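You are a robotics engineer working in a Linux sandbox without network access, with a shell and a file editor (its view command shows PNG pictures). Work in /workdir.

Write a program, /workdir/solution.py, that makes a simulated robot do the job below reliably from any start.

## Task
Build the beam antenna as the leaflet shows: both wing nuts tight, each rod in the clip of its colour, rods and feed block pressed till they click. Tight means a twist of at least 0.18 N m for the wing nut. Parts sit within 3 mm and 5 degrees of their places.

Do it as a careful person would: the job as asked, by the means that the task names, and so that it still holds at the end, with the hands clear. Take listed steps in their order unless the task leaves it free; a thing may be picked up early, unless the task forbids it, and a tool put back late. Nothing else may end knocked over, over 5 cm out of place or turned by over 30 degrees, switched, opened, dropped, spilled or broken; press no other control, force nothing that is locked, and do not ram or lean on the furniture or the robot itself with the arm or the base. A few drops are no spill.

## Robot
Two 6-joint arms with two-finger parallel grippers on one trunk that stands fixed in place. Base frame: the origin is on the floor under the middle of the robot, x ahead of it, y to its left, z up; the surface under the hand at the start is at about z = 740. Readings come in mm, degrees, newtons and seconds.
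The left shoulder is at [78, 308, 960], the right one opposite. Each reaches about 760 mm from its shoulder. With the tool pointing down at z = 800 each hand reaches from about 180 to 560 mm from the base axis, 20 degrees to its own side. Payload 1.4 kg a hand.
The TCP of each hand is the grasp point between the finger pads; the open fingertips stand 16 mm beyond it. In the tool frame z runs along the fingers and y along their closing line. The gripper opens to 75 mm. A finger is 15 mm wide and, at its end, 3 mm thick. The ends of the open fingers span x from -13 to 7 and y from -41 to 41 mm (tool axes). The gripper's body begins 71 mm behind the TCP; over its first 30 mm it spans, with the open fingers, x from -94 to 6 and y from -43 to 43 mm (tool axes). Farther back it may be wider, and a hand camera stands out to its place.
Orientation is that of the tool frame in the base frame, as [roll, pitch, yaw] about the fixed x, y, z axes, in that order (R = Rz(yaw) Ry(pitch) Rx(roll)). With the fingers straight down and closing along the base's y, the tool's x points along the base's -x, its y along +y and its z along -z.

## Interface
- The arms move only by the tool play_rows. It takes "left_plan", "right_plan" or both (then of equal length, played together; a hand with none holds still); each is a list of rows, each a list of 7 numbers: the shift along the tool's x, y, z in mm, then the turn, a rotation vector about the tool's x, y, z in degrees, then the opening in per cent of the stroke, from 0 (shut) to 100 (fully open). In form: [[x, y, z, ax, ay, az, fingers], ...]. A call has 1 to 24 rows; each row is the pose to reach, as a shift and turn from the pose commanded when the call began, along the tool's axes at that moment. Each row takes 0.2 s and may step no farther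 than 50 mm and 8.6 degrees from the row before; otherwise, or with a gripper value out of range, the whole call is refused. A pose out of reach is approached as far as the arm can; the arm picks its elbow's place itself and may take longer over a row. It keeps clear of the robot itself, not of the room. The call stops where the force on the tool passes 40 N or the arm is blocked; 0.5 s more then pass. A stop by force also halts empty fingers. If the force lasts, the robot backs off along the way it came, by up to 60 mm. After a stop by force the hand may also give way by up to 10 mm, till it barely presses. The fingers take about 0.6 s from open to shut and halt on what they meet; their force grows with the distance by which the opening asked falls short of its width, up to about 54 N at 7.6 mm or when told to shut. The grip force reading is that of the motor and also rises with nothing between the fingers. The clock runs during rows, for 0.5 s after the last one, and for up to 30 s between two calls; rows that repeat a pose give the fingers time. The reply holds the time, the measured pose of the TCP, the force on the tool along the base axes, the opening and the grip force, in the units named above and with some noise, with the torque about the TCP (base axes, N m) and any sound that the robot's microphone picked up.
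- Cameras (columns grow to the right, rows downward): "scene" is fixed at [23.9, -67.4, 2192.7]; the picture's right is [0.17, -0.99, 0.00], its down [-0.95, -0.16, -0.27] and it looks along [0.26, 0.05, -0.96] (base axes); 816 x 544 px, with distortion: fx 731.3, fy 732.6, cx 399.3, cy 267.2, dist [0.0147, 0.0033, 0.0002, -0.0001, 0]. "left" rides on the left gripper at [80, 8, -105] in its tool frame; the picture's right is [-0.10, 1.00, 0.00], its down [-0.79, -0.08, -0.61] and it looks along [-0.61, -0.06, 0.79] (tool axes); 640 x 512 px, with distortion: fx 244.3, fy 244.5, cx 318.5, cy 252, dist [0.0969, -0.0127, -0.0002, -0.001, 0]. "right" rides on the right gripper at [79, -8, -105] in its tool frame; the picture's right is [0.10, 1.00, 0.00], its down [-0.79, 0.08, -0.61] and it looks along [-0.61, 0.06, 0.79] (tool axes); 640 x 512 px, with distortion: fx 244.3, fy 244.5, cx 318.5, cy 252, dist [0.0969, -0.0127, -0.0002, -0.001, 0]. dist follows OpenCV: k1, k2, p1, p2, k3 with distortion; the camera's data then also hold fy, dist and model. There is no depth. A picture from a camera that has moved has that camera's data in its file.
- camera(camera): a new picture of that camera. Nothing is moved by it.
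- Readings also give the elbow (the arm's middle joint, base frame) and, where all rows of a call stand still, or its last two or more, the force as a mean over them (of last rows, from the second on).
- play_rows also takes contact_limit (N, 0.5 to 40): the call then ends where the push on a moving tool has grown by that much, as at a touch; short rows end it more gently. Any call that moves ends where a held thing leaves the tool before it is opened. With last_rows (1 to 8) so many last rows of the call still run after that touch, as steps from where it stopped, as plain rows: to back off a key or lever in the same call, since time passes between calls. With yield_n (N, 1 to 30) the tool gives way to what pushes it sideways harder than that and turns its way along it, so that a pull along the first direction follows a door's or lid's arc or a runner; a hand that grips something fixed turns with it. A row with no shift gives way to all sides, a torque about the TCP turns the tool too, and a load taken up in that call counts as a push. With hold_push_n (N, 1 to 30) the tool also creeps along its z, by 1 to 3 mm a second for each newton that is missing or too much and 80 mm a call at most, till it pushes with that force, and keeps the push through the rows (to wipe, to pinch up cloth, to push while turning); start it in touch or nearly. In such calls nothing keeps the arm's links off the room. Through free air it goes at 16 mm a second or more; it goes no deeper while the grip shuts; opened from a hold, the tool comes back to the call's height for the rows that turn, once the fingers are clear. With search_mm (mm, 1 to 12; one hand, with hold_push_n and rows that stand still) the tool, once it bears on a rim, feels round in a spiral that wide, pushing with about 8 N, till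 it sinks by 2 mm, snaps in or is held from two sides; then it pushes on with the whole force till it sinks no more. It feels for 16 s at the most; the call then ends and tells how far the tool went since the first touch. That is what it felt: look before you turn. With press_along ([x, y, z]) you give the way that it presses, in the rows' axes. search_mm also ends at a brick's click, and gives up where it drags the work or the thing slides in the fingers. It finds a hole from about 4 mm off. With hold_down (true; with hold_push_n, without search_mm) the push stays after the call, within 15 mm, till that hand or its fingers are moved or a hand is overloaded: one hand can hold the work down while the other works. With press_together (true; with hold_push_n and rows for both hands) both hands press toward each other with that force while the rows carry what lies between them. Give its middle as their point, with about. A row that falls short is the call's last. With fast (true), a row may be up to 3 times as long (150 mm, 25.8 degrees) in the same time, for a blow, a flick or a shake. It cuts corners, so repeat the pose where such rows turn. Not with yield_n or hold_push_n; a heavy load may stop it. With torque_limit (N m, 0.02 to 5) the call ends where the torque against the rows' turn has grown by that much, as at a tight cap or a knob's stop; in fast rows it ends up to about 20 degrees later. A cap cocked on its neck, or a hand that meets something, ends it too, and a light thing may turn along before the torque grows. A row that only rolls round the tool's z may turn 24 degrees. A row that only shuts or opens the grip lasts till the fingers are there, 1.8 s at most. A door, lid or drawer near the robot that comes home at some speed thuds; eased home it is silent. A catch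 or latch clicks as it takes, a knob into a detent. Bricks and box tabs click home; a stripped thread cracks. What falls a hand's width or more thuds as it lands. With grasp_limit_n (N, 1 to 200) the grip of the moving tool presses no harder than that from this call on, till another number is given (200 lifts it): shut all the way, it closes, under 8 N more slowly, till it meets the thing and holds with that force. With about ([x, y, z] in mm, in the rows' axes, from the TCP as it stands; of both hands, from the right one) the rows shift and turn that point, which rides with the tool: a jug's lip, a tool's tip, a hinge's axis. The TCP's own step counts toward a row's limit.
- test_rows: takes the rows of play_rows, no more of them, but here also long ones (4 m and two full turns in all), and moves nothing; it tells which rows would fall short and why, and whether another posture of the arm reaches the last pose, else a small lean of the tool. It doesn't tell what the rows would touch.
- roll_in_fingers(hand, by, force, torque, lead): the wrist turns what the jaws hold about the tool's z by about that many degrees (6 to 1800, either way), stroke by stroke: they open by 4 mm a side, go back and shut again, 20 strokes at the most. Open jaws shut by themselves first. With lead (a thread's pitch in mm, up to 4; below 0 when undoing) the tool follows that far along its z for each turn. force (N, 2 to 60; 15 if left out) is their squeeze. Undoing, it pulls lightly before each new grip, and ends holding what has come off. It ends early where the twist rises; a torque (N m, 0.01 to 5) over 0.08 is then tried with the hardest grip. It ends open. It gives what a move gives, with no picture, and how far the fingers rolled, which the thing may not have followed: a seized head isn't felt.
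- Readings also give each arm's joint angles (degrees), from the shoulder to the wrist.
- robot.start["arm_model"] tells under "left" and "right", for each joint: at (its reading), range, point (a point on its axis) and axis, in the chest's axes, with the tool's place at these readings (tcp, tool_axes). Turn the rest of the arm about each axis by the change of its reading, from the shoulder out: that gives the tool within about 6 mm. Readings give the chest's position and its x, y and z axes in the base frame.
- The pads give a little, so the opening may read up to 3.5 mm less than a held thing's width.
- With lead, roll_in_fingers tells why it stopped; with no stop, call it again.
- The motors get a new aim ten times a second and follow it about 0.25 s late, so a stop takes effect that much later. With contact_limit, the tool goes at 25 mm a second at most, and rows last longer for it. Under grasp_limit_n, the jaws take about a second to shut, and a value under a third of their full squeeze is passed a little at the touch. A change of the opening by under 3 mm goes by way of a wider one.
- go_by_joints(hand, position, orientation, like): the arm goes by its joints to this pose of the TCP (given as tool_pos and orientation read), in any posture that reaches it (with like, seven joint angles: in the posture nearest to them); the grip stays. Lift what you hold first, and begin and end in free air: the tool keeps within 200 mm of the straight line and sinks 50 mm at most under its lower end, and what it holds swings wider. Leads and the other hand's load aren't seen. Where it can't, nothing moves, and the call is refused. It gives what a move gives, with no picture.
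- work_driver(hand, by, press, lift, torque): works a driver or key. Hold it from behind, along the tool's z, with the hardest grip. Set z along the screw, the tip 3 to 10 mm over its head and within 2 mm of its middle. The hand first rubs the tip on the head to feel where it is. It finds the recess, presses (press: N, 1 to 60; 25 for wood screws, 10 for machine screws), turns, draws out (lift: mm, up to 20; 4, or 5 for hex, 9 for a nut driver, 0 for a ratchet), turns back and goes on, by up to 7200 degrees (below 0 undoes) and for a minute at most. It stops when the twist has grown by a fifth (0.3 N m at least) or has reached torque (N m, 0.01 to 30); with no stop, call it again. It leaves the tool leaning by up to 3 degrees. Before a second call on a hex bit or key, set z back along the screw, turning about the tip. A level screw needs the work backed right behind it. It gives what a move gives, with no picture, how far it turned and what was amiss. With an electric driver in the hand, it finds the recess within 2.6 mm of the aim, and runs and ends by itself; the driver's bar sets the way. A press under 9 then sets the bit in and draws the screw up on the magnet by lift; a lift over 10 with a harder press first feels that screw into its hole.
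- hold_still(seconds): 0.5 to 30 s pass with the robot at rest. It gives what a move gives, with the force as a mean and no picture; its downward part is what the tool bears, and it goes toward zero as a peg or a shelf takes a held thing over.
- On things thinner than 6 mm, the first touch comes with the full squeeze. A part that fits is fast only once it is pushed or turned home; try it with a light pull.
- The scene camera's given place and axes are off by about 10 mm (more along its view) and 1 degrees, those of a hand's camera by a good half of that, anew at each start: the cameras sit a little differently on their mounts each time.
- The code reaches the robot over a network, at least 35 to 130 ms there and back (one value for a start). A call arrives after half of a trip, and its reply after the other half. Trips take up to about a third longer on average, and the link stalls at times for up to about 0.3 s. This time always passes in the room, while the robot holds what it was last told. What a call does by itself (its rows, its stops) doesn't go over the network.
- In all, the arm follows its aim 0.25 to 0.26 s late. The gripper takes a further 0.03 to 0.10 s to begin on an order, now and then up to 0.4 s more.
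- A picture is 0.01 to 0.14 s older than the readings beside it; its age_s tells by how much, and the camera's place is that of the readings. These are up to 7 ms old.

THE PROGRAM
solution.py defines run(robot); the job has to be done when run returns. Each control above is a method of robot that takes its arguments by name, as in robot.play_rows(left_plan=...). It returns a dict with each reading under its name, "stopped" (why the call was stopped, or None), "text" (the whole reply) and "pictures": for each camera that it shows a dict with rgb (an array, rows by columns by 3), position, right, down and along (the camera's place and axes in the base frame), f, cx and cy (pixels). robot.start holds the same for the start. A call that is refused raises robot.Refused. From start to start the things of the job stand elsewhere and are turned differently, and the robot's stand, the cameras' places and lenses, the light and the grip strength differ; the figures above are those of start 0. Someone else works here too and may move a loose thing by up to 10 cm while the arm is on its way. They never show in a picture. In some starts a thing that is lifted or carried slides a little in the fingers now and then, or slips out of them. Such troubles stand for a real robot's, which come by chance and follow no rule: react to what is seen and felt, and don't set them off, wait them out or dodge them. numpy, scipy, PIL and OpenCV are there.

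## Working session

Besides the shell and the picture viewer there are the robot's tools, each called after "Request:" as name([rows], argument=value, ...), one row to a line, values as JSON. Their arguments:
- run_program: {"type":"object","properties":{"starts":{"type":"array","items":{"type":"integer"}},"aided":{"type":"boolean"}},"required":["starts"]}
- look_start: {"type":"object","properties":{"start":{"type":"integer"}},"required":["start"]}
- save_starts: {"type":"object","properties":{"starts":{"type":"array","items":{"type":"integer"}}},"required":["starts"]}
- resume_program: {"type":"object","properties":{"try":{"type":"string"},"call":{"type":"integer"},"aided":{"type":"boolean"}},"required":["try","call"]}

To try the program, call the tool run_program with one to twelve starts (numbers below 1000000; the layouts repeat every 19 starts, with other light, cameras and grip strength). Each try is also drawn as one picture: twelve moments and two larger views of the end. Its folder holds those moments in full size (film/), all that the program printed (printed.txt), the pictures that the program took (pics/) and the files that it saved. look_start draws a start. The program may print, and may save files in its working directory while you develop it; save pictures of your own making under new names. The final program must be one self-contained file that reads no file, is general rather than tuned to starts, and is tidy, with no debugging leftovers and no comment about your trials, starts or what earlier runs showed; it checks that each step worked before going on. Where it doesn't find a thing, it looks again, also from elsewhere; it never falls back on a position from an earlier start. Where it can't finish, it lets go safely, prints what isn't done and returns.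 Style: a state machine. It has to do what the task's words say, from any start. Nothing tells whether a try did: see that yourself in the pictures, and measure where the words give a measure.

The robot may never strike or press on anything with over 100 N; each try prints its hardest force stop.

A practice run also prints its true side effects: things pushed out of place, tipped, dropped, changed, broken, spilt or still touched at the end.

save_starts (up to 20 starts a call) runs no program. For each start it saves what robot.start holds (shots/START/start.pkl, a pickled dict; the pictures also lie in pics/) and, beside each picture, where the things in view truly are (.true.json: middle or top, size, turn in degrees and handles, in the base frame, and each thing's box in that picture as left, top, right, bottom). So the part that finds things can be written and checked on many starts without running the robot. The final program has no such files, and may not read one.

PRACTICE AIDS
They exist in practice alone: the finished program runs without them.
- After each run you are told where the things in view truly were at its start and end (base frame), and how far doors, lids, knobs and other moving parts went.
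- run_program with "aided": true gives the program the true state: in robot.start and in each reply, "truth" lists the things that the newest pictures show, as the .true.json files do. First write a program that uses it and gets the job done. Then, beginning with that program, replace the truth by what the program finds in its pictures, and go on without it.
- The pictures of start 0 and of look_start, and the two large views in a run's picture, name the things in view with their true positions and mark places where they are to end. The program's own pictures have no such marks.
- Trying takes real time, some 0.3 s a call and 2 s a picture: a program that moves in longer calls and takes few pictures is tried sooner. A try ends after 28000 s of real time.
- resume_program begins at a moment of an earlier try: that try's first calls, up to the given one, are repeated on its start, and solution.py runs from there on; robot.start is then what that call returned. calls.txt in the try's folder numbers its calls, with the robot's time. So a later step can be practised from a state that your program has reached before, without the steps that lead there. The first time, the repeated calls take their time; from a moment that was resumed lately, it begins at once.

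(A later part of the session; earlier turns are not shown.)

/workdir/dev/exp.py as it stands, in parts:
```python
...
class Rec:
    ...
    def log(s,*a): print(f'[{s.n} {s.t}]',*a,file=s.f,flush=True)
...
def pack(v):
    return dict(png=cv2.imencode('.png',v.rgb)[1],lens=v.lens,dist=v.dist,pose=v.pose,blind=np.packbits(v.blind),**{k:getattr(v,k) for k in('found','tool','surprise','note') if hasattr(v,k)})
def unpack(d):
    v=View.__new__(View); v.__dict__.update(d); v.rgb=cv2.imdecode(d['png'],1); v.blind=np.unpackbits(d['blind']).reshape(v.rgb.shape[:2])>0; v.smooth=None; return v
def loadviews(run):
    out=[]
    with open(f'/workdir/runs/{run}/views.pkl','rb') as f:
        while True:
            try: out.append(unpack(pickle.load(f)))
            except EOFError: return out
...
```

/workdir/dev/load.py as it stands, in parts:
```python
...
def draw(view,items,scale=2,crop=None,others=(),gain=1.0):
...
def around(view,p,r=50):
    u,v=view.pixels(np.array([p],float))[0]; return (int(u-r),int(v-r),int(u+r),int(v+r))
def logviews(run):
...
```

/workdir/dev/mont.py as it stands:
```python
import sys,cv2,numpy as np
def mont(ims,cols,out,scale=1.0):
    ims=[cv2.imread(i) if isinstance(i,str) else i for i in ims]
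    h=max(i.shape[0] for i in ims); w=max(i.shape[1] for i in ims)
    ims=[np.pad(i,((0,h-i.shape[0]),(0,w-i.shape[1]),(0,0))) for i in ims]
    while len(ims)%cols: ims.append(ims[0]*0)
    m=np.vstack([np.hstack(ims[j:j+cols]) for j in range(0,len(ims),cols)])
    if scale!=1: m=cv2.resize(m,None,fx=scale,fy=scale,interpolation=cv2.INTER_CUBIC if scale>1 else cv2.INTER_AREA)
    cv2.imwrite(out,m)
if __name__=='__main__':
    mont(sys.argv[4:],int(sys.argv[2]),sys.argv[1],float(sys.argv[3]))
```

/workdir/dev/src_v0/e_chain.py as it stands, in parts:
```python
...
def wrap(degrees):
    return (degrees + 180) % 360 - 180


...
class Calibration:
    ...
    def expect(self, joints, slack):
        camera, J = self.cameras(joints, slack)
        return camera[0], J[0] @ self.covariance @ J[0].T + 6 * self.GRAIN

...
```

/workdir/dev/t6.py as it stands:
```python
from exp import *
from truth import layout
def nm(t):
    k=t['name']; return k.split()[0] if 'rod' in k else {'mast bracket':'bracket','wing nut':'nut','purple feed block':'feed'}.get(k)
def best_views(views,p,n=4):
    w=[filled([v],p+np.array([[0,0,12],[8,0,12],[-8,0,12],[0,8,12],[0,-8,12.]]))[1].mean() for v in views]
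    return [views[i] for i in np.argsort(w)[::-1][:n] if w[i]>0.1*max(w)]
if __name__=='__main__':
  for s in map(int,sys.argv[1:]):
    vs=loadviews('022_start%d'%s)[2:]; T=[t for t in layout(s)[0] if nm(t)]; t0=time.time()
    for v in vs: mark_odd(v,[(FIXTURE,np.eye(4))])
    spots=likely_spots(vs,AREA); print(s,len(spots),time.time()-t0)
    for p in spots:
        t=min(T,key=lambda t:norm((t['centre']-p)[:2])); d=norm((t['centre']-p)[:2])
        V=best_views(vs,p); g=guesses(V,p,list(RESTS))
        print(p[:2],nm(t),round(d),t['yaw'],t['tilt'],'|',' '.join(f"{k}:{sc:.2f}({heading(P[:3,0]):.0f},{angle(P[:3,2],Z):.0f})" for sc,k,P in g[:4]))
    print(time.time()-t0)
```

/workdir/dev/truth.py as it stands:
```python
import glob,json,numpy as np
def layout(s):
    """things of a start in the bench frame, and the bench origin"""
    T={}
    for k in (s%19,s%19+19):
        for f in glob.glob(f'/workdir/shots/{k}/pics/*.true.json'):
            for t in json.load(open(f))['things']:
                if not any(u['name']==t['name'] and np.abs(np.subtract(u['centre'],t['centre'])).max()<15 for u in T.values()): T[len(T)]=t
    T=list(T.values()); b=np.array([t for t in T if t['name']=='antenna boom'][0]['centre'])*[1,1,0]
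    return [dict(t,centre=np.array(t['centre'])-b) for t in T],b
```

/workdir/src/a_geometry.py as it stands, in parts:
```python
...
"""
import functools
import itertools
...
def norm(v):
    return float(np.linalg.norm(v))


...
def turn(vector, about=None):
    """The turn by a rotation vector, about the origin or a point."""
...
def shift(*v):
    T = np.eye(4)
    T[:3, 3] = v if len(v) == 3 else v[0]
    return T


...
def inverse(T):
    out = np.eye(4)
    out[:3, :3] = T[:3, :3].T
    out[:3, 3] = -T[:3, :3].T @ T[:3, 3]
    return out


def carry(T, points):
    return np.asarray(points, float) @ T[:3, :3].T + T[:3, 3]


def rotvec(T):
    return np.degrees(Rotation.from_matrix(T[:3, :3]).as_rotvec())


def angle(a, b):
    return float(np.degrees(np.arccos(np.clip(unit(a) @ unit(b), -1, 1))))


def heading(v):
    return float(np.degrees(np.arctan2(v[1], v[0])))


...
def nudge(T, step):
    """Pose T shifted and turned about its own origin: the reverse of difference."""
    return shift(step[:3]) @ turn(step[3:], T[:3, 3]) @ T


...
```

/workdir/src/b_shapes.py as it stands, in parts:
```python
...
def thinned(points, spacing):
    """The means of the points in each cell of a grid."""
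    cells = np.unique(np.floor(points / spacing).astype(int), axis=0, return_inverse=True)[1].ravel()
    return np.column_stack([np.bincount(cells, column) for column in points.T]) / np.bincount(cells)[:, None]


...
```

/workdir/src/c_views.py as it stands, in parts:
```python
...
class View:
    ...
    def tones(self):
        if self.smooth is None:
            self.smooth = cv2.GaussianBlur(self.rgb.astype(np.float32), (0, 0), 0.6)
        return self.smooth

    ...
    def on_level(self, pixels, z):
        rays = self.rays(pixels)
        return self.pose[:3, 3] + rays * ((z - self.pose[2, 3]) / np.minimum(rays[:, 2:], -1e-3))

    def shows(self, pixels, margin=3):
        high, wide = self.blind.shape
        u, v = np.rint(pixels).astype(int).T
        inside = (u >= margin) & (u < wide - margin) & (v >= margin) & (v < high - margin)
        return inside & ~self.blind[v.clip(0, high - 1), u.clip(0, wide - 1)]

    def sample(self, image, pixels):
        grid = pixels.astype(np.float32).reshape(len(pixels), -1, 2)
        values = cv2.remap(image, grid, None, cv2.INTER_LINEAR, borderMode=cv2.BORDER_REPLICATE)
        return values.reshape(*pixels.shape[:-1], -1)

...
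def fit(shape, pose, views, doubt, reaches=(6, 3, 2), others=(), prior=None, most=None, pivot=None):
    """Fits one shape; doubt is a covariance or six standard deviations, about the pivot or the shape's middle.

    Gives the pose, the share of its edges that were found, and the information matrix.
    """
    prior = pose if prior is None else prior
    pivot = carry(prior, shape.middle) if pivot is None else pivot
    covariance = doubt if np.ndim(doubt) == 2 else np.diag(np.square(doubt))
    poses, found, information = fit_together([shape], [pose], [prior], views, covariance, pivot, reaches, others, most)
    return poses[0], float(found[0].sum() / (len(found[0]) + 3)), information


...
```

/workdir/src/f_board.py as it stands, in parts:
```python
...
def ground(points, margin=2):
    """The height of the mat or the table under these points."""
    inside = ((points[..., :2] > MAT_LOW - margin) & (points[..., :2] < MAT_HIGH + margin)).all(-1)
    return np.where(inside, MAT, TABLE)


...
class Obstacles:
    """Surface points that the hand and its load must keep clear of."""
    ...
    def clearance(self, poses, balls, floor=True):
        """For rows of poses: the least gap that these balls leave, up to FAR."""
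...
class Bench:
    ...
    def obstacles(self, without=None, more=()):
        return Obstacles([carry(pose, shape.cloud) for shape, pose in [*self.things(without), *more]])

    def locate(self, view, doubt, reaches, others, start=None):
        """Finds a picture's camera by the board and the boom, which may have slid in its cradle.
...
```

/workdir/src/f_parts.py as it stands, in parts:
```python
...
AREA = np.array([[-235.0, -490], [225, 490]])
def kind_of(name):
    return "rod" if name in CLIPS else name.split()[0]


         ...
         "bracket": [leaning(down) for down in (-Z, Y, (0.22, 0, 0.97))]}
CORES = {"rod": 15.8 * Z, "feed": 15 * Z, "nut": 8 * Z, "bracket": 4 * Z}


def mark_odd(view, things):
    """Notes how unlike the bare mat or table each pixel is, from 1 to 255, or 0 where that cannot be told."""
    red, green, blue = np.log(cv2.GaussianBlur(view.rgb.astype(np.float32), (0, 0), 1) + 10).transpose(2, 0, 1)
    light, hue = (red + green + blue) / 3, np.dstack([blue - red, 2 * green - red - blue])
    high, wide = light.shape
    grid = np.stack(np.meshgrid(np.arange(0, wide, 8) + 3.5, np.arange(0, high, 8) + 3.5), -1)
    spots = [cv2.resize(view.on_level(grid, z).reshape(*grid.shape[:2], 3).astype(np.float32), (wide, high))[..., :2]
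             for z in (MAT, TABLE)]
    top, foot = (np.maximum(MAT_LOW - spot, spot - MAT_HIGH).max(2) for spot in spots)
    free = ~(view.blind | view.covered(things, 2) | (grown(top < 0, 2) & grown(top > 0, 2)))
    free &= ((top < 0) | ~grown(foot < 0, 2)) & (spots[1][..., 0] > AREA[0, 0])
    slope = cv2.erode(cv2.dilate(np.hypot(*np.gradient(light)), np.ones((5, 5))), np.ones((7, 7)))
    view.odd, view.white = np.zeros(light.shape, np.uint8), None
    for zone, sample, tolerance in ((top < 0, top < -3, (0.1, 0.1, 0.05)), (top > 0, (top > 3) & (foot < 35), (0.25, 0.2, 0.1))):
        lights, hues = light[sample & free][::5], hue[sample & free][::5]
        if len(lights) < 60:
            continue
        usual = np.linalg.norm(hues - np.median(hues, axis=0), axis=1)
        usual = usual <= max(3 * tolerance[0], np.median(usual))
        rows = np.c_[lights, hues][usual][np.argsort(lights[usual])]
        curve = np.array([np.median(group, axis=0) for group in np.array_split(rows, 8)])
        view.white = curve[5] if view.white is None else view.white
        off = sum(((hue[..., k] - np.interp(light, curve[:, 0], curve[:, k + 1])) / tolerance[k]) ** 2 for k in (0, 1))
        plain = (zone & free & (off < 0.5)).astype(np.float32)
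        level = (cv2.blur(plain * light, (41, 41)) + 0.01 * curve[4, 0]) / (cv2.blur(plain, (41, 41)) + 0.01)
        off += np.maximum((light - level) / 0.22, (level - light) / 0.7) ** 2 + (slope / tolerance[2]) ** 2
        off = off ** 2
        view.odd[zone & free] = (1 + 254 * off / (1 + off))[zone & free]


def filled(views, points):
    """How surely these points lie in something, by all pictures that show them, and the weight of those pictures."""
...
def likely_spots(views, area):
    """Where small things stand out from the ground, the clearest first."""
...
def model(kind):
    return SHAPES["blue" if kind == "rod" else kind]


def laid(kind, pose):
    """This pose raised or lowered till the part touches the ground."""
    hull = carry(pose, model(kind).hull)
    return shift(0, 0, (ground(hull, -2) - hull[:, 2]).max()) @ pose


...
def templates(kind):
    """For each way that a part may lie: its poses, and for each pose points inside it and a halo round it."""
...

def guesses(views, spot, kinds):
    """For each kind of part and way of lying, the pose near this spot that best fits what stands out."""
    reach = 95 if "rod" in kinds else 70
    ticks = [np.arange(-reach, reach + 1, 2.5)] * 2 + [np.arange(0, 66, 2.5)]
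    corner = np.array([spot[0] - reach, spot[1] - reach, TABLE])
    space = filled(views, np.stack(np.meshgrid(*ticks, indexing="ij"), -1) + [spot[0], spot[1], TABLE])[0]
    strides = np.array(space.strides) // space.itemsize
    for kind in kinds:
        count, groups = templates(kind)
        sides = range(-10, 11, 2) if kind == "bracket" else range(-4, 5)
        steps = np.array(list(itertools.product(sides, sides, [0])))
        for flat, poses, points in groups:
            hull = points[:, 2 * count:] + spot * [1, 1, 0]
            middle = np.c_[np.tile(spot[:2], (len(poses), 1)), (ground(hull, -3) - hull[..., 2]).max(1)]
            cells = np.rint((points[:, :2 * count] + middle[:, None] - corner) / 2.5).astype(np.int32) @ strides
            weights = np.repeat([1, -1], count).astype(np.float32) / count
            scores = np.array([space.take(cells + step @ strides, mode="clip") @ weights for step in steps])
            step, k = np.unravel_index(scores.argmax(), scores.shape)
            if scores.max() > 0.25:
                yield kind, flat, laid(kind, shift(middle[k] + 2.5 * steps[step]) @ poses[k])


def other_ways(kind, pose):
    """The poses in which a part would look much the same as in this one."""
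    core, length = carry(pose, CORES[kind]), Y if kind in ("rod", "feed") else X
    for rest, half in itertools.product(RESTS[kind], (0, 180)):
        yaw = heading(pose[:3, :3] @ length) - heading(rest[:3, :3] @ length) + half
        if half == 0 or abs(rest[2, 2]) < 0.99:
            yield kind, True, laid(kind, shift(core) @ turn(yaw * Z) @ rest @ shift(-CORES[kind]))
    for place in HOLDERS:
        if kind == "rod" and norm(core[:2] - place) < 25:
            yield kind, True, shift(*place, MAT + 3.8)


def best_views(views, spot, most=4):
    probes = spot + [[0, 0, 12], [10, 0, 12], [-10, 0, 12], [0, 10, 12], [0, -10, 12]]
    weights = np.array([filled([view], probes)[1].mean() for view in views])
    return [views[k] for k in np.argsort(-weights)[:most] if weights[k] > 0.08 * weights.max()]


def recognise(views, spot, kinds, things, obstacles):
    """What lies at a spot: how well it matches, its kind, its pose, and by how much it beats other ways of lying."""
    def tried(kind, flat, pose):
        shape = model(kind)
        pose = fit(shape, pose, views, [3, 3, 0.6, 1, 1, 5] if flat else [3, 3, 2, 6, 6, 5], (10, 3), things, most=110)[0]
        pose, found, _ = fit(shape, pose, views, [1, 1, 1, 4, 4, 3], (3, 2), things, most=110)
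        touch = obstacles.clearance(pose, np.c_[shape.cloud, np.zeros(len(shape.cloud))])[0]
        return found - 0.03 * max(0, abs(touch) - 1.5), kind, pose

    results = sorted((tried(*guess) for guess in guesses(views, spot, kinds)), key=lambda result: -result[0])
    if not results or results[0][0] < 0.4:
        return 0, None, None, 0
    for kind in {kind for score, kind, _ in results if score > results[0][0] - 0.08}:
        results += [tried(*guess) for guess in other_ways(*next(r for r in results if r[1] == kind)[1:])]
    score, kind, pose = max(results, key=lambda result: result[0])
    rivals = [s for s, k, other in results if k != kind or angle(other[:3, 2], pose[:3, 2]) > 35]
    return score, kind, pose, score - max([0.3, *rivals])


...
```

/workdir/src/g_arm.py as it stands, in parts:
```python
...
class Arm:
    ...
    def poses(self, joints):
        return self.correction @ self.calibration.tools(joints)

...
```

```bash
cd /workdir; python - <<'E'
p='/workdir/src/c_views.py'; s=open(p).read()
s=s.replace("(len(found[0]) + 3)","(len(found[0]) + 10)")
open(p,'w').write(s)
p='/workdir/src/f_parts.py'; s=open(p).read()
a=s.index('def recognise')
s=s[:a]+'''def colour_at(views, points):
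    """The lightness and the hue that these points show, against those of a grey as light as the mat."""
    rows = [np.zeros((0, 3))]
    for view in views:
        pixels = view.pixels(points)
        if view.white is not None and (seen := view.shows(pixels)).any():
            red, green, blue = np.log(view.sample(view.tones(), pixels[seen]).reshape(-1, 3) + 10).T
            rows.append(np.c_[(red + green + blue) / 3, blue - red, 2 * green - red - blue] - view.white)
    rows = np.vstack(rows)
    return np.median(rows, axis=0) + [0, 0.15, 0.04] if len(rows) else np.zeros(3)


def colour_misfit(colour, name):
    """How badly a colour suits a part; up to 1 is usual."""
    light, strength = colour[0], norm(colour[1:])
    if name in HUES:
        return abs(wrap(heading(colour[1:]) - HUES[name])) / 11 + max(0, 0.5 - strength) / 0.1
    return strength / 0.22 + {"black": max(0, light + 1), "white": max(0, -0.8 - light)}.get(name, 0) / 0.15


def recognise(views, spot, names, things, obstacles):
    """Which of these parts lies at a spot, and how. None if nothing fits."""
    def tried(kind, flat, pose):
        shape, doubt = model(kind), [3, 3, 0.6, 1, 1, 5] if flat else [3, 3, 2, 6, 6, 5]
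        pose = fit(shape, pose, views, doubt, (10, 3), things, most=110)[0]
        pose, found, _ = fit(shape, pose, views, [1, 1, 1, 4, 4, 3], (3, 2), things, most=110)
        inside = carry(pose, thinned(shape.cloud, 5))
        colour = colour_at(views, carry(pose, HUB) if kind in ("rod", "feed") else inside)
        misfit, name = min((colour_misfit(colour, name), name) for name in names if kind_of(name) == kind)
        touch = obstacles.clearance(pose, np.c_[shape.cloud, np.zeros(len(shape.cloud))])[0]
        empty = 0.55 - filled(views, inside)[0].mean()
        flaws = np.maximum([abs(touch) - 1.5, misfit - 1.3, empty], 0) @ [0.03, 0.15, 0.6]
        return Sighting(name.split()[0], pose, found - flaws)

    colour = colour_at(views, spot + np.array(list(itertools.product((-4, 0, 4), (-4, 0, 4), (10, 16)))))
    kinds = {kind_of(name) for name in names}
    if norm(colour[1:]) > 0.85:
        kinds &= {"rod", "feed"}
    if colour_misfit(colour, "feed") > 3.5:
        kinds -= {"feed"}
    results = sorted((tried(*guess) for guess in guesses(views, spot, sorted(kinds))), key=lambda r: -r.score)
    if not results or results[0].score < 0.33:
        return None
    for result in {kind_of(r.name): r for r in results[::-1] if r.score > results[0].score - 0.08}.values():
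        results += [tried(*guess) for guess in other_ways(kind_of(result.name), result.pose)]
    best = max(results, key=lambda r: r.score)
    best.margin = best.score - max([0.3] + [r.score for r in results if kind_of(r.name) != kind_of(best.name)
                                           or angle(r.pose[:3, 2], best.pose[:3, 2]) > 35])
    return best
'''
s=s.replace('''CORES = {''','''HUB = np.array(list(itertools.product((-8, 8), (-12, -9, 9, 12), (11, 16, 21))), float)
HUES = {"brown": 196, "red": 220, "orange": 173, "yellow": 142, "green": 78, "blue": -11, "feed": 281}
CORES = {''')
s=s.replace('''def mark_odd(''','''@dataclasses.dataclass
class Sighting:
    """A part that was recognised, how well it matched, and by how much it beat other ways of lying."""
    name: str
    pose: np.ndarray
    score: float
    margin: float = 0.0


def mark_odd(''')
open(p,'w').write(s)
p='/workdir/src/a_geometry.py'; s=open(p).read()
s=s.replace("import functools","import dataclasses\nimport functools")
open(p,'w').write(s)
E
cd dev; cat > t8.py <<'E'
from t6 import *
ims=[]
for s in map(int,sys.argv[2:]):
    vs=loadviews('022_start%d'%s)[2:]; T=[t for t in layout(s)[0] if nm(t)]; t0=time.time()
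    bench=pickle.load(open(f'cp_survey{s}.pkl','rb'))[2]['bench']; things=[(BOARD,np.eye(4)),(BOOM,bench.boom)]; ob=Obstacles([FIXTURE.cloud])
    for v in vs: mark_odd(v,things)
    spots=likely_spots(vs,AREA); out=[]; known=[]; false=[]; miss=list(T)
    for k,p in enumerate(spots):
        if any(np.linalg.norm(c[:,:2]-p[:2],axis=1).min()<9 for c in known): continue
        V=best_views(vs,p); r=recognise(V,p,list(SHAPES),things,ob)
        if r is None: continue
        S=SHAPES[r.name]; t=min(T,key=lambda t:norm(t['centre']-carry(r.pose,S.middle))); d=norm(carry(r.pose,S.middle)-t['centre'])
        if r.score>.5: known.append(carry(r.pose,S.cloud))
        if r.name==nm(t) and d<3:
            miss=[m for m in miss if m is not t]; out.append(f"{nm(t)[:3]}{r.score:.2f}/{r.margin:.2f}")
        else:
            false.append(f"[{k} {r.name} {r.score:.2f}/{r.margin:.2f} {nm(t)} {d:.0f} {angle(r.pose[:3,2],Z):.0f}]")
            if d<15 or r.score>.55: ims+=[draw(v,[(S,r.pose)],2,around(v,carry(r.pose,S.middle),60),things,1.2) for v in (V*2)[:2]]
    print(s,round(time.time()-t0),*out,'\n   MISS',*[nm(m) for m in miss],'FALSE',*false,flush=True)
while len(ims)%6: ims.append(ims[0]*0)
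cv2.imwrite('../v/%s.png'%sys.argv[1],np.vstack([np.hstack([im[:240,:240] for im in ims[i:i+6]]) for i in range(0,len(ims),6)]))
E
python t8.py a 0 1 2 3 5 6 > ../v/a.txt & python t8.py b 7 8 9 10 15 17 > ../v/b.txt; wait; cat ../v/a.txt ../v/b.txt; python -c "
import cv2,numpy as np
cv2.imwrite('../v/s.png',np.vstack([cv2.imread('../v/a.png'),cv2.imread('../v/b.png')]))"
```

```text
0 17 fee0.78/0.31 ora0.74/0.16 bro0.67/0.27 red0.71/0.21 bla0.71/0.13 blu0.73/0.16 whi0.63/0.14 bra0.76/0.27 gre0.67/0.18 nut0.70/0.26 yel0.66/0.20 nut0.68/0.23 
   MISS FALSE [14 nut 0.36/0.02 feed 110 88]
1 19 ora0.64/0.19 red0.69/0.11 fee0.75/0.19 yel0.64/0.17 nut0.70/0.31 blu0.84/0.32 bra0.74/0.16 bro0.72/0.11 nut0.67/0.37 gre0.74/0.35 bla0.62/0.20 
   MISS white FALSE [3 bracket 0.46/0.06 white 18 94] [14 nut 0.36/0.01 yellow 96 4] [28 bracket 0.34/0.03 orange 130 168]
2 23 blu0.67/0.24 gre0.68/0.28 bro0.68/0.14 whi0.54/0.04 bra0.72/0.24 ora0.68/0.08 nut0.65/0.23 nut0.61/0.31 yel0.77/0.31 bla0.65/0.30 
   MISS red feed FALSE [0 feed 0.39/0.04 feed 4 90] [14 bracket 0.59/0.29 nut 82 113] [16 white 0.46/0.02 blue 130 178] [18 nut 0.39/0.01 red 54 178] [19 nut 0.35/0.05 nut 88 87] [25 white 0.37/0.04 blue 133 172] [30 nut 0.38/0.00 black 125 51]
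3 22 ora0.58/0.11 yel0.70/0.24 bro0.64/0.17 fee0.75/0.31 gre0.62/0.19 blu0.67/0.18 nut0.73/0.04 bra0.70/0.30 nut0.64/0.30 bla0.62/0.20 
   MISS white red FALSE [5 red 0.40/0.10 red 4 24] [6 nut 0.43/0.01 white 14 47] [12 black 0.44/0.03 bracket 116 176] [13 nut 0.35/0.02 white 69 3] [21 nut 0.41/0.07 nut 78 0] [22 nut 0.34/0.04 bracket 88 49] [29 nut 0.45/0.01 blue 74 52]
5 18 blu0.73/0.18 ora0.66/0.30 red0.80/0.17 fee0.85/0.32 bra0.71/0.22 whi0.57/0.04 bro0.67/0.24 yel0.60/0.23 nut0.67/0.29 bla0.64/0.21 gre0.74/0.41 nut0.67/0.31 
   MISS FALSE [18 bracket 0.49/0.19 nut 65 110] [23 bracket 0.55/0.25 nut 78 109]
6 19 bro0.72/0.20 ora0.69/0.19 whi0.59/0.10 blu0.71/0.19 fee0.78/0.39 yel0.71/0.24 bla0.70/0.18 red0.73/0.09 gre0.71/0.18 bra0.79/0.29 nut0.71/0.30 nut0.75/0.34 
   MISS FALSE [21 white 0.48/0.04 bracket 106 91]
7 23 ora0.71/0.26 whi0.55/0.05 red0.63/0.26 blu0.68/0.16 bra0.70/0.16 fee0.69/0.21 bro0.62/0.08 nut0.57/0.15 yel0.66/0.29 nut0.58/0.28 gre0.72/0.37 
   MISS black FALSE [8 black 0.42/0.00 black 20 91] [17 nut 0.42/0.07 nut 71 1] [25 bracket 0.39/0.09 bracket 106 107]
8 16 fee0.73/0.25 ora0.70/0.29 blu0.70/0.16 whi0.64/0.11 nut0.69/0.32 gre0.69/0.17 yel0.64/0.15 bra0.73/0.28 nut0.63/0.33 red0.71/0.11 bro0.73/0.23 
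   MISS black FALSE [17 nut 0.46/0.01 blue 75 51] [20 bracket 0.36/0.06 black 145 104] [25 bracket 0.40/0.01 black 141 166] [26 bracket 0.36/0.06 black 141 168] [27 bracket 0.41/0.06 black 52 142]
9 19 fee0.70/0.32 whi0.48/0.10 yel0.70/0.14 bro0.71/0.22 bla0.67/0.15 blu0.65/0.20 bra0.78/0.13 gre0.70/0.19 red0.70/0.26 nut0.68/0.27 nut0.63/0.26 
   MISS orange FALSE [12 nut 0.49/0.04 orange 54 1] [17 nut 0.43/0.01 orange 56 178] [23 nut 0.40/0.02 nut 102 113] [24 nut 0.44/0.03 blue 130 1] [26 white 0.34/0.01 blue 78 172] [29 nut 0.35/0.05 nut 106 3]
10 20 blu0.59/0.20 ora0.72/0.28 bla0.63/0.22 fee0.74/0.24 bro0.64/0.19 gre0.70/0.31 red0.48/0.00 yel0.64/0.11 nut0.68/0.31 bra0.70/0.18 nut0.64/0.31 
   MISS white FALSE [10 nut 0.43/0.00 white 14 112] [13 nut 0.44/0.08 red 62 112] [17 nut 0.43/0.05 nut 63 1] [20 nut 0.44/0.01 nut 47 111] [25 bracket 0.40/0.06 green 132 149]
15 18 gre0.60/0.15 yel0.72/0.12 ora0.61/0.17 bla0.52/0.13 blu0.71/0.23 fee0.39/0.02 whi0.60/0.11 red0.69/0.23 nut0.62/0.32 bro0.63/0.15 nut0.66/0.31 bra0.43/0.05 
   MISS FALSE [10 bracket 0.46/0.01 bracket 5 150] [18 bracket 0.40/0.10 feed 102 67] [21 nut 0.52/0.15 feed 77 113] [22 bracket 0.39/0.09 nut 77 66]
17 24 whi0.55/0.17 ora0.65/0.26 fee0.71/0.34 red0.60/0.15 gre0.73/0.25 yel0.73/0.20 bro0.70/0.26 nut0.62/0.23 bra0.46/0.09 bra0.49/0.11 blu0.60/0.06 nut0.67/0.34 bra0.51/0.04 bla0.72/0.23 
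   MISS FALSE [32 bracket 0.37/0.02 black 206 157] [36 bracket 0.39/0.03 orange 198 152] [42 black 0.35/0.05 black 69 177]Traceback (most recent call last):
  File "/workdir/dev/t8.py", line 21, in <module>
    cv2.imwrite('../v/%s.png'%sys.argv[1],np.vstack([np.hstack([im[:240,:240] for im in ims[i:i+6]]) for i in range(0,len(ims),6)]))
                                                     ~~~~~~~~~^^^^^^^^^^^^^^^^^^^^^^^^^^^^^^^^^^^^^^
    return _nx.concatenate(arrs, 1, dtype=dtype, casting=casting)
           ~~~~~~~~~~~~~~~^^^^^^^^^^^^^^^^^^^^^^^^^^^^^^^^^^^^^^^
ValueError: all the input array dimensions except for the concatenation axis must match exactly, but along dimension 0, the array at index 0 has size 240 and the array at index 2 has size 238
Traceback (most recent call last):
  File "<string>", line 3, in <module>
    cv2.imwrite('../v/s.png',np.vstack([cv2.imread('../v/a.png'),cv2.imread('../v/b.png')]))
                             ~~~~~~~~~^^^^^^^^^^^^^^^^^^^^^^^^^^^^^^^^^^^^^^^^^^^^^^^^^^^^^
ValueError: all the input array dimensions except for the concatenation axis must match exactly, but along dimension 1, the array at index 0 has size 1440 and the array at index 1 has size 1400
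```

```bash
cd /workdir/dev; sed -i 's/return (int(u-r),int(v-r),int(u+r),int(v+r))/return (int(u)-r,int(v)-r,int(u)+r,int(v)+r)/' load.py; cat > t9.py <<'E'
from t6 import *
ims=[]
for s,name in eval(sys.argv[1]):
    vs=loadviews('022_start%d'%s)[2:]; T=[t for t in layout(s)[0] if nm(t)==name]
    bench=pickle.load(open(f'cp_survey{s}.pkl','rb'))[2]['bench']; things=[(BOARD,np.eye(4)),(BOOM,bench.boom)]; ob=Obstacles([FIXTURE.cloud])
    for v in vs: mark_odd(v,things)
    spots=likely_spots(vs,AREA); t=T[0]; p=spots[np.linalg.norm((spots-t['centre'])[:,:2],axis=1).argmin()]
    V=best_views(vs,p); r=recognise(V,p,[name],things,ob); print(s,name,p-t['centre'],r and (r.score,r.margin,carry(r.pose,SHAPES[name].middle)-t['centre']))
    for v in (V*2)[:2]:
        c=around(v,t['centre'],70); ims.append(draw(v,[(SHAPES[name],r.pose)] if r else [],1.6,c,things,1.2))
        w=unpack(pack(v)); w.rgb=np.dstack([v.odd,v.odd,np.where(v.odd==0,120,v.odd).astype(np.uint8)]); ims.append(draw(w,[],1.6,c))
while len(ims)%8: ims.append(ims[0]*0)
cv2.imwrite('../v/s.png',np.vstack([np.hstack(ims[i:i+8]) for i in range(0,len(ims),8)]))
E
python t9.py "[(1,'white'),(2,'red'),(2,'feed'),(3,'white'),(3,'red'),(7,'black'),(8,'black'),(9,'orange'),(10,'white'),(15,'feed'),(15,'bracket'),(10,'red')]"
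```

```text
1 white [  3.  -6. -17.] (np.float64(0.3337703378377534), np.float64(0.033770337837753406), array([-3.91,  5.35,  8.01]))
2 red [ -3.   2. -12.] None
2 feed [  2.  -2. -10.] (np.float64(0.38718963410515034), np.float64(0.035580327345272944), array([ 3.41, -0.85, -0.5 ]))
3 white [  3.  -3. -16.] (np.float64(0.41396443946978134), np.float64(0.03059950690919344), array([-0.34, -0.01,  0.73]))
3 red [  4.  -3. -14.] (np.float64(0.3997769435917967), np.float64(0.09977694359179673), array([-1.12,  2.14,  3.21]))
7 black [ -7.   4. -10.] (np.float64(0.4243718813424091), np.float64(0.06931549692766853), array([-15.39,  -3.37,  12.57]))
8 black [ 14.  21. -16.] None
9 orange [  6.   8. -10.] None
10 white [  0.  -2. -10.] None
15 feed [  0.  -1. -15.] (np.float64(0.38647079469027396), np.float64(0.023736305955939174), array([-0.24,  0.23, -0.4 ]))
15 bracket [ -2.  -2. -13.] (np.float64(0.45542950791014997), np.float64(0.030843614199307312), array([ 3.27, -0.05, -3.4 ]))
10 red [  8.  -2. -14.] (np.float64(0.4770646378257977), np.float64(0.001607832380440266), array([-0.48,  0.05, -1.17]))
```

View /workdir/v/s.png

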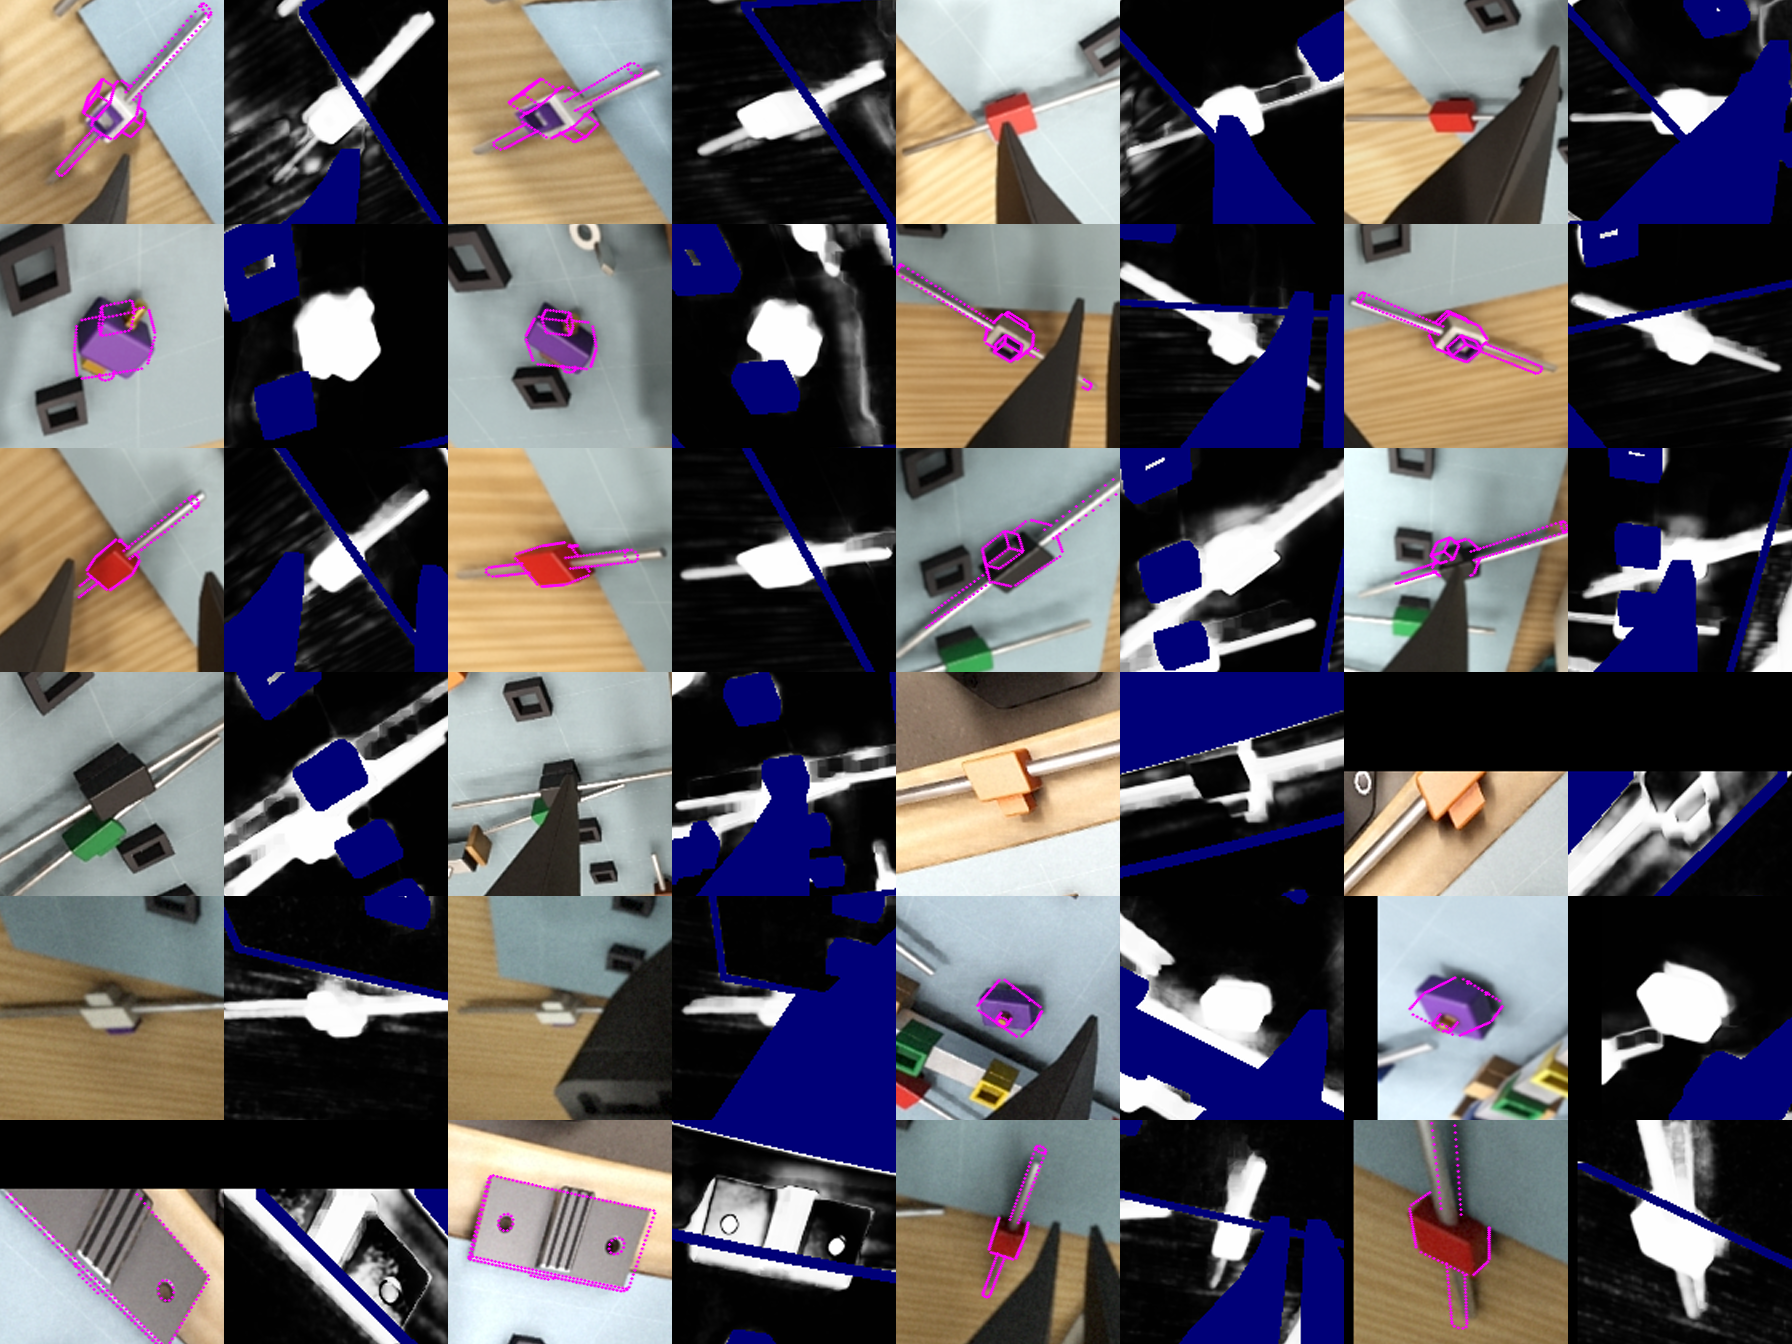

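```bash
cd /workdir/dev; cat > t10.py <<'E'
from t6 import *
for s in (3,10,15,1):
    vs=loadviews('022_start%d'%s); n,arms,m=pickle.load(open(f'cp_survey{s}.pkl','rb')); bench=m['bench']
    for h,a in arms.items():
        V=[v for v in vs if v.note[0]==h]; out=[]
        for v,(q,sl,cam,W) in zip(V,a.calibration.sights):
            C,D=a.calibration.expect(q,sl); p=v.on_level(np.array([[320,150],[100,150],[540,150]]),MAT); old=v.pose; a0=v.pixels(p); v.pose=C; d1=np.linalg.norm(v.pixels(p)-a0,axis=1).max()
            pose,f,_,_=bench.locate(v,D,(4,2),[]); v.pose=pose; d2=np.linalg.norm(v.pixels(p)-a0,axis=1).max(); out.append(f'{d1:.1f}/{d2:.1f}({v.found:.2f}>{f:.2f})')
        print(s,h,*out)
E
python t10.py
```

```text
3 left 0.2/0.1(0.68>0.68) 0.2/0.1(0.73>0.72) 0.3/0.1(0.70>0.69) 0.1/0.0(0.73>0.73) 0.4/0.0(0.74>0.74)
3 right 0.4/0.1(0.78>0.79) 0.1/0.1(0.82>0.82) 0.4/0.0(0.82>0.82) 0.4/0.1(0.79>0.79) 0.9/0.0(0.83>0.84) 0.8/0.2(0.73>0.73) 0.2/0.0(0.77>0.77) 0.6/0.1(0.76>0.76) 0.3/0.0(0.86>0.86)
10 left 0.5/0.2(0.77>0.76) 0.4/0.4(0.83>0.83) 0.9/0.1(0.79>0.80) 0.6/0.1(0.78>0.78) 0.5/0.0(0.77>0.76) 0.9/0.1(0.74>0.74) 0.8/0.1(0.84>0.85)
10 right 0.3/0.0(0.72>0.72) 0.4/0.2(0.79>0.79) 0.1/0.0(0.73>0.73) 0.1/0.1(0.77>0.77) 0.3/0.0(0.72>0.72) 0.4/0.0(0.73>0.72) 0.3/0.1(0.84>0.84)
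15 left 1.0/0.4(0.68>0.68) 0.5/0.1(0.74>0.74) 1.1/0.1(0.74>0.73) 0.6/0.1(0.74>0.74) 0.5/0.2(0.71>0.71) 0.5/0.1(0.74>0.74) 0.2/0.1(0.80>0.80)
15 right 0.4/0.1(0.81>0.81) 0.3/0.0(0.85>0.85) 0.2/0.0(0.81>0.81) 0.2/0.1(0.83>0.82) 0.2/0.0(0.81>0.81) 0.4/0.0(0.81>0.82) 0.5/0.0(0.85>0.86)
1 left 0.8/0.3(0.82>0.82) 0.2/0.1(0.80>0.80) 0.3/0.1(0.75>0.75) 0.3/0.1(0.77>0.77) 0.5/0.1(0.76>0.76)
1 right 0.2/0.1(0.75>0.74) 0.8/0.4(0.83>0.82) 0.5/0.0(0.81>0.82) 1.7/0.1(0.78>0.78) 0.5/0.1(0.81>0.81) 0.2/0.1(0.73>0.73) 1.1/0.0(0.79>0.80) 0.3/0.0(0.80>0.79) 0.2/0.0(0.85>0.85)
```

```bash
cd /workdir; python - <<'E'
p='/workdir/src/f_parts.py'; s=open(p).read()
s=s.replace('''    hull = carry(pose, model(kind).hull)
    return shift(0, 0, (ground(hull, -2) - hull[:, 2]).max()) @ pose''','''    points = carry(pose, model(kind).cloud)
    return shift(0, 0, (ground(points, -3) - points[:, 2]).max()) @ pose''')
s=s.replace("def guesses(views, spot, kinds):","def guesses(views, spot, kinds, count):")
s=s.replace('"""For each kind of part and way of lying, the pose near this spot that best fits what stands out."""','"""For each kind of part and way of lying, so many poses near this spot that best fit what stands out."""')
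s=s.replace("count, groups = templates(kind)","half, groups = templates(kind)").replace("2 * count:]","2 * half:]").replace(":2 * count]",":2 * half]").replace("np.repeat([1, -1], count).astype(np.float32) / count","np.repeat([1, -1], half).astype(np.float32) / half")
s=s.replace('''            step, k = np.unravel_index(scores.argmax(), scores.shape)
            if scores.max() > 0.25:
                yield kind, flat, laid(kind, shift(middle[k] + 2.5 * steps[step]) @ poses[k])
''','''            for _ in range(count * (2 if kind == "feed" else 1)):
                step, k = np.unravel_index(scores.argmax(), scores.shape)
                if scores.max() > 0.25 / count:
                    yield kind, flat, laid(kind, shift(middle[k] + 2.5 * steps[step]) @ poses[k])
                alike = np.einsum("nij,ij->nj", poses[:, :3, :3], poses[k, :3, :3])
                alike = (abs(alike[:, :2]) > 0.95).all(1) & (alike[:, 2] > 0.95)
                scores[np.ix_(np.linalg.norm(steps - steps[step], axis=1) < (4 if kind == "rod" else 99), alike)] = 0
''')
s=s.replace('sides = range(-10, 11, 2) if kind == "bracket" else range(-4, 5)','sides = range(-10, 11, 2) if kind == "bracket" else (-8, -6, *range(-4, 5), 6, 8)[2 * (count == 1):][:9 if count == 1 else None]')
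s=s.replace('''def other_ways(kind, pose):''','''def other_ways(kind, pose, thorough):''')
s=s.replace('''    for place in HOLDERS:
        if kind == "rod" and norm(core[:2] - place) < 25:
            yield kind, True, shift(*place, MAT + 3.8)
''','''    for roll in range(0, 360, 24) if thorough and kind in ("rod", "bracket") else ():
        yield kind, False, laid(kind, pose @ turn(roll * length, CORES[kind]))
''')
s=s.replace("def recognise(views, spot, names, things, obstacles):","def recognise(views, spot, names, things, obstacles, thorough=False):")
s=s.replace('''    results = sorted((tried(*guess) for guess in guesses(views, spot, sorted(kinds))), key=lambda r: -r.score)
    if not results or results[0].score < 0.33:''','''    held = [("rod", True, shift(*place, MAT + 3.8)) for place in HOLDERS if norm(spot[:2] - place) < 30]
    starts = [*guesses(views, spot, sorted(kinds), 3 if thorough else 1), *(held if "rod" in kinds else ())]
    results = sorted((tried(*start) for start in starts), key=lambda r: -r.score)
    if not results or results[0].score < 0.25:''')
s=s.replace("other_ways(kind_of(result.name), result.pose)]","other_ways(kind_of(result.name), result.pose, thorough)]")
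s=s.replace('''        usual = np.linalg.norm(hues - np.median(hues, axis=0), axis=1)
        usual = usual <= max(3 * tolerance[0], np.median(usual))
''','''        usual = np.linalg.norm(hues - np.median(hues, axis=0), axis=1)
        usual = usual <= max(3 * tolerance[0], np.median(usual))
        if view.white is not None:
            usual &= hues[:, 0] < max(view.white[1] - 0.28, np.median(hues[usual, 0]))
            tolerance = np.multiply(tolerance, np.clip((view.white[1] - np.median(hues[:, 0])) / 0.75, 0.5, 1))
''')
open(p,'w').write(s)
E
cd dev; sed -i 's/r=recognise(V,p,\[name\],things,ob);/t0=time.time(); r=recognise(V,p,[name],things,ob,True); print(round(time.time()-t0,1),end=" ");/' t9.py;  python t9.py "[(1,'white'),(2,'red'),(2,'feed'),(3,'white'),(3,'red'),(7,'black'),(8,'black'),(9,'orange'),(10,'white'),(15,'feed'),(15,'bracket'),(10,'red')]" | sed 's/np.float64//g'
```

```text
1.5 1 white [  3.  -6. -17.] ((0.4503240071126596), (0.032574559016595894), array([-4.47, 10.75,  9.24]))
1.4 2 red [ -3.   2. -12.] ((0.7542358239931749), (0.09105639778487262), array([ 0.28, -0.13, -0.81]))
2.2 2 feed [  2.  -2. -10.] ((0.7724455282186679), (0.18284019052783795), array([ 0.65,  0.16, -0.37]))
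2.8 3 white [  3.  -3. -16.] ((0.4325189941682467), (0.000850875511023863), array([-6.37,  2.41,  5.5 ]))
1.6 3 red [  4.  -3. -14.] ((0.44001375927924136), (0.10613162490392486), array([-1.03,  2.18,  3.28]))
1.7 7 black [ -7.   4. -10.] ((0.6154632834533467), (0.096208048759306), array([-0.53, -0.03, -0.93]))
2.5 8 black [ 14.  21. -16.] ((0.6861208670479054), (0.06495063091363029), array([-0.02,  0.11, -0.63]))
2.1 9 orange [  6.  11. -10.] ((0.2711891806256142), (-0.028810819374385788), array([-1.63, 12.86, -0.58]))
1.4 10 white [  0.  -2. -10.] ((0.562187202386372), (0.02681115410398327), array([-1.76,  1.42,  1.99]))
2.1 15 feed [  0.  -1. -15.] ((0.7719479472077727), (0.32262815690730556), array([ 0.03,  0.05, -0.14]))
2.5 15 bracket [ -2.  -2. -13.] ((0.6564654651043874), (0.145326039861561), array([-0.16, -0.22,  0.33]))
2.9 10 red [  8.  -2. -14.] ((0.5016411543908854), (0.003022265427341353), array([-3.22, -4.07,  3.87]))
```

```bash
cd /workdir/dev; cat > t11.py <<'E'
from t6 import *
ims=[]
for s,name in [(1,'white'),(3,'white'),(3,'red'),(9,'orange'),(10,'white'),(10,'red'),(5,'yellow'),(3,'orange')]:
    vs=loadviews('022_start%d'%s)[2:]; t=[t for t in layout(s)[0] if nm(t)==name][0]; things=[(FIXTURE,np.eye(4))]
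    for v in vs: mark_odd(v,things)
    V=best_views(vs,t['centre']*[1,1,0]+740*Z); S=SHAPES[name]; res=[]
    for a in range(0,360,15):
        ax=turn(a*Z)[:3,0]; P=shift(t['centre'])@turn(t['yaw']*Z)@turn(t['tilt']*ax)@shift(-S.middle)
        P2,f,_=fit(S,P,V,[.5,.5,.5,2,2,2],(3,2),things); res.append((f,a,P2))
    f,a,P=max(res,key=lambda r:r[0]); print(s,name,len(V),t['tilt'],a,round(f,2),'blue model',round(fit(model('rod'),P,V,[1,1,1,4,4,3],(3,2),things,most=110)[1],2),'bar pitch',round(90-angle(P[:3,1],Z)),'x pitch',round(90-angle(P[:3,0],Z)),laid('rod',P)[2,3]-P[2,3],filled(V,carry(P,thinned(model('rod').cloud,5)))[0].mean(),colour_at(V,carry(P,HUB)))
    ims+=[draw(v,[(S,P)],2,around(v,t['centre'],55),things,1.2) for v in (V*4)[:4]]
cv2.imwrite('../v/s.png',np.vstack([np.hstack(ims[i:i+8]) for i in range(0,len(ims),8)]))
E
python t11.py
```

```text
1 white 2 19 285 0.68 blue model 0.6 bar pitch 8 x pitch 17 0.2815888950524368 0.8850063486341785 [-0.21 -0.06 -0.01]
3 white 4 0 0 0.66 blue model 0.56 bar pitch 1 x pitch 2 -0.15790206159761055 0.8593301685029227 [-0.38 -0.12  0.  ]
3 red 2 12 315 0.69 blue model 0.64 bar pitch 11 x pitch 7 -0.31417123836070004 0.8404713423817537 [-1.37 -1.65 -1.19]
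9 orange 3 90 90 0.71 blue model 0.69 bar pitch 0 x pitch -90 -0.41725506850252714 0.7208936006671103 [-0.03 -0.36  0.11]
10 white 2 90 270 0.67 blue model 0.6 bar pitch -1 x pitch 88 -0.3924833087588695 0.8042938833817123 [-0.07 -0.14 -0.  ]
10 red 4 12 315 0.72 blue model 0.67 bar pitch 11 x pitch 3 -0.39631123514277533 0.8303688229597097 [-1.41 -1.57 -1.07]
5 yellow 4 21 330 0.78 blue model 0.75 bar pitch 19 x pitch 10 -1.6963147953930502 0.8359343696296592 [-0.71 -1.69  1.35]
3 orange 2 13 315 0.63 blue model 0.59 bar pitch 12 x pitch 8 0.5338526761909179 0.8209859814777026 [-0.58 -1.46  0.18]
```

```bash
cd /workdir/dev; cat > t12.py <<'E'
from t6 import *
rng=np.random.default_rng(1)
cases=[(1,'white',285),(3,'white',0),(3,'red',315),(9,'orange',90),(10,'white',270),(10,'red',315),(5,'yellow',330),(3,'orange',315)]
for s,name,a in cases:
    vs=loadviews('022_start%d'%s)[2:]; t=[t for t in layout(s)[0] if nm(t)==name][0]; things=[(FIXTURE,np.eye(4))]
    for v in vs: mark_odd(v,things)
    V=best_views(vs,t['centre']*[1,1,0]+740*Z); S=SHAPES[name]
    P=shift(t['centre'])@turn(t['yaw']*Z)@turn(t['tilt']*turn(a*Z)[:3,0])@shift(-S.middle); P=fit(S,P,V,[.5,.5,.5,2,2,2],(3,2),things)[0]; S=model('rod')
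    spots=likely_spots(vs,AREA); p=spots[np.linalg.norm((spots-t['centre'])[:,:2],axis=1).argmin()]
    def dist(Q): return min((norm(carry(Q,CORES['rod'])-carry(P,CORES['rod'])),norm(rotvec(inverse(P@turn(h*Z))@Q)))[::-1] for h in (0,180))
    g=sorted(dist(Q) for _,_,Q in guesses(V,p,['rod'],3))[:3]
    out=[]
    for reaches in((10,3),(10,4,3),(6,3),(8,5,3)):
        ok=0
        for k in range(12):
            Q=nudge(P@shift(CORES['rod']),rng.normal(size=6)*[3,3,1,4,4,3])@shift(-CORES['rod'])
            Q=fit(S,Q,V,[3,3,2,6,6,5],reaches,things,most=110)[0]; Q=fit(S,Q,V,[1,1,1,4,4,3],(3,2),things,most=110)[0]; ok+=dist(Q)[0]<6 and dist(Q)[1]<1.5
        out.append(int(ok))
    print(s,name,np.round(g).tolist(),out)
E
python t12.py
```

```text
1 white [[18.0, 8.0], [19.0, 3.0], [19.0, 10.0]] [5, 8, 5, 3]
3 white [[3.0, 2.0], [3.0, 11.0], [4.0, 12.0]] [12, 12, 6, 9]
3 red [[10.0, 7.0], [14.0, 8.0], [14.0, 13.0]] [10, 6, 9, 10]
9 orange [[12.0, 12.0], [19.0, 20.0], [90.0, 27.0]] [8, 10, 6, 10]
10 white [[14.0, 19.0], [24.0, 10.0], [31.0, 20.0]] [10, 10, 8, 9]
10 red [[5.0, 7.0], [8.0, 8.0], [12.0, 15.0]] [12, 12, 9, 10]
5 yellow [[10.0, 5.0], [21.0, 14.0], [29.0, 12.0]] [12, 12, 11, 12]
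3 orange [[9.0, 6.0], [15.0, 6.0], [28.0, 5.0]] [11, 12, 9, 11]
```

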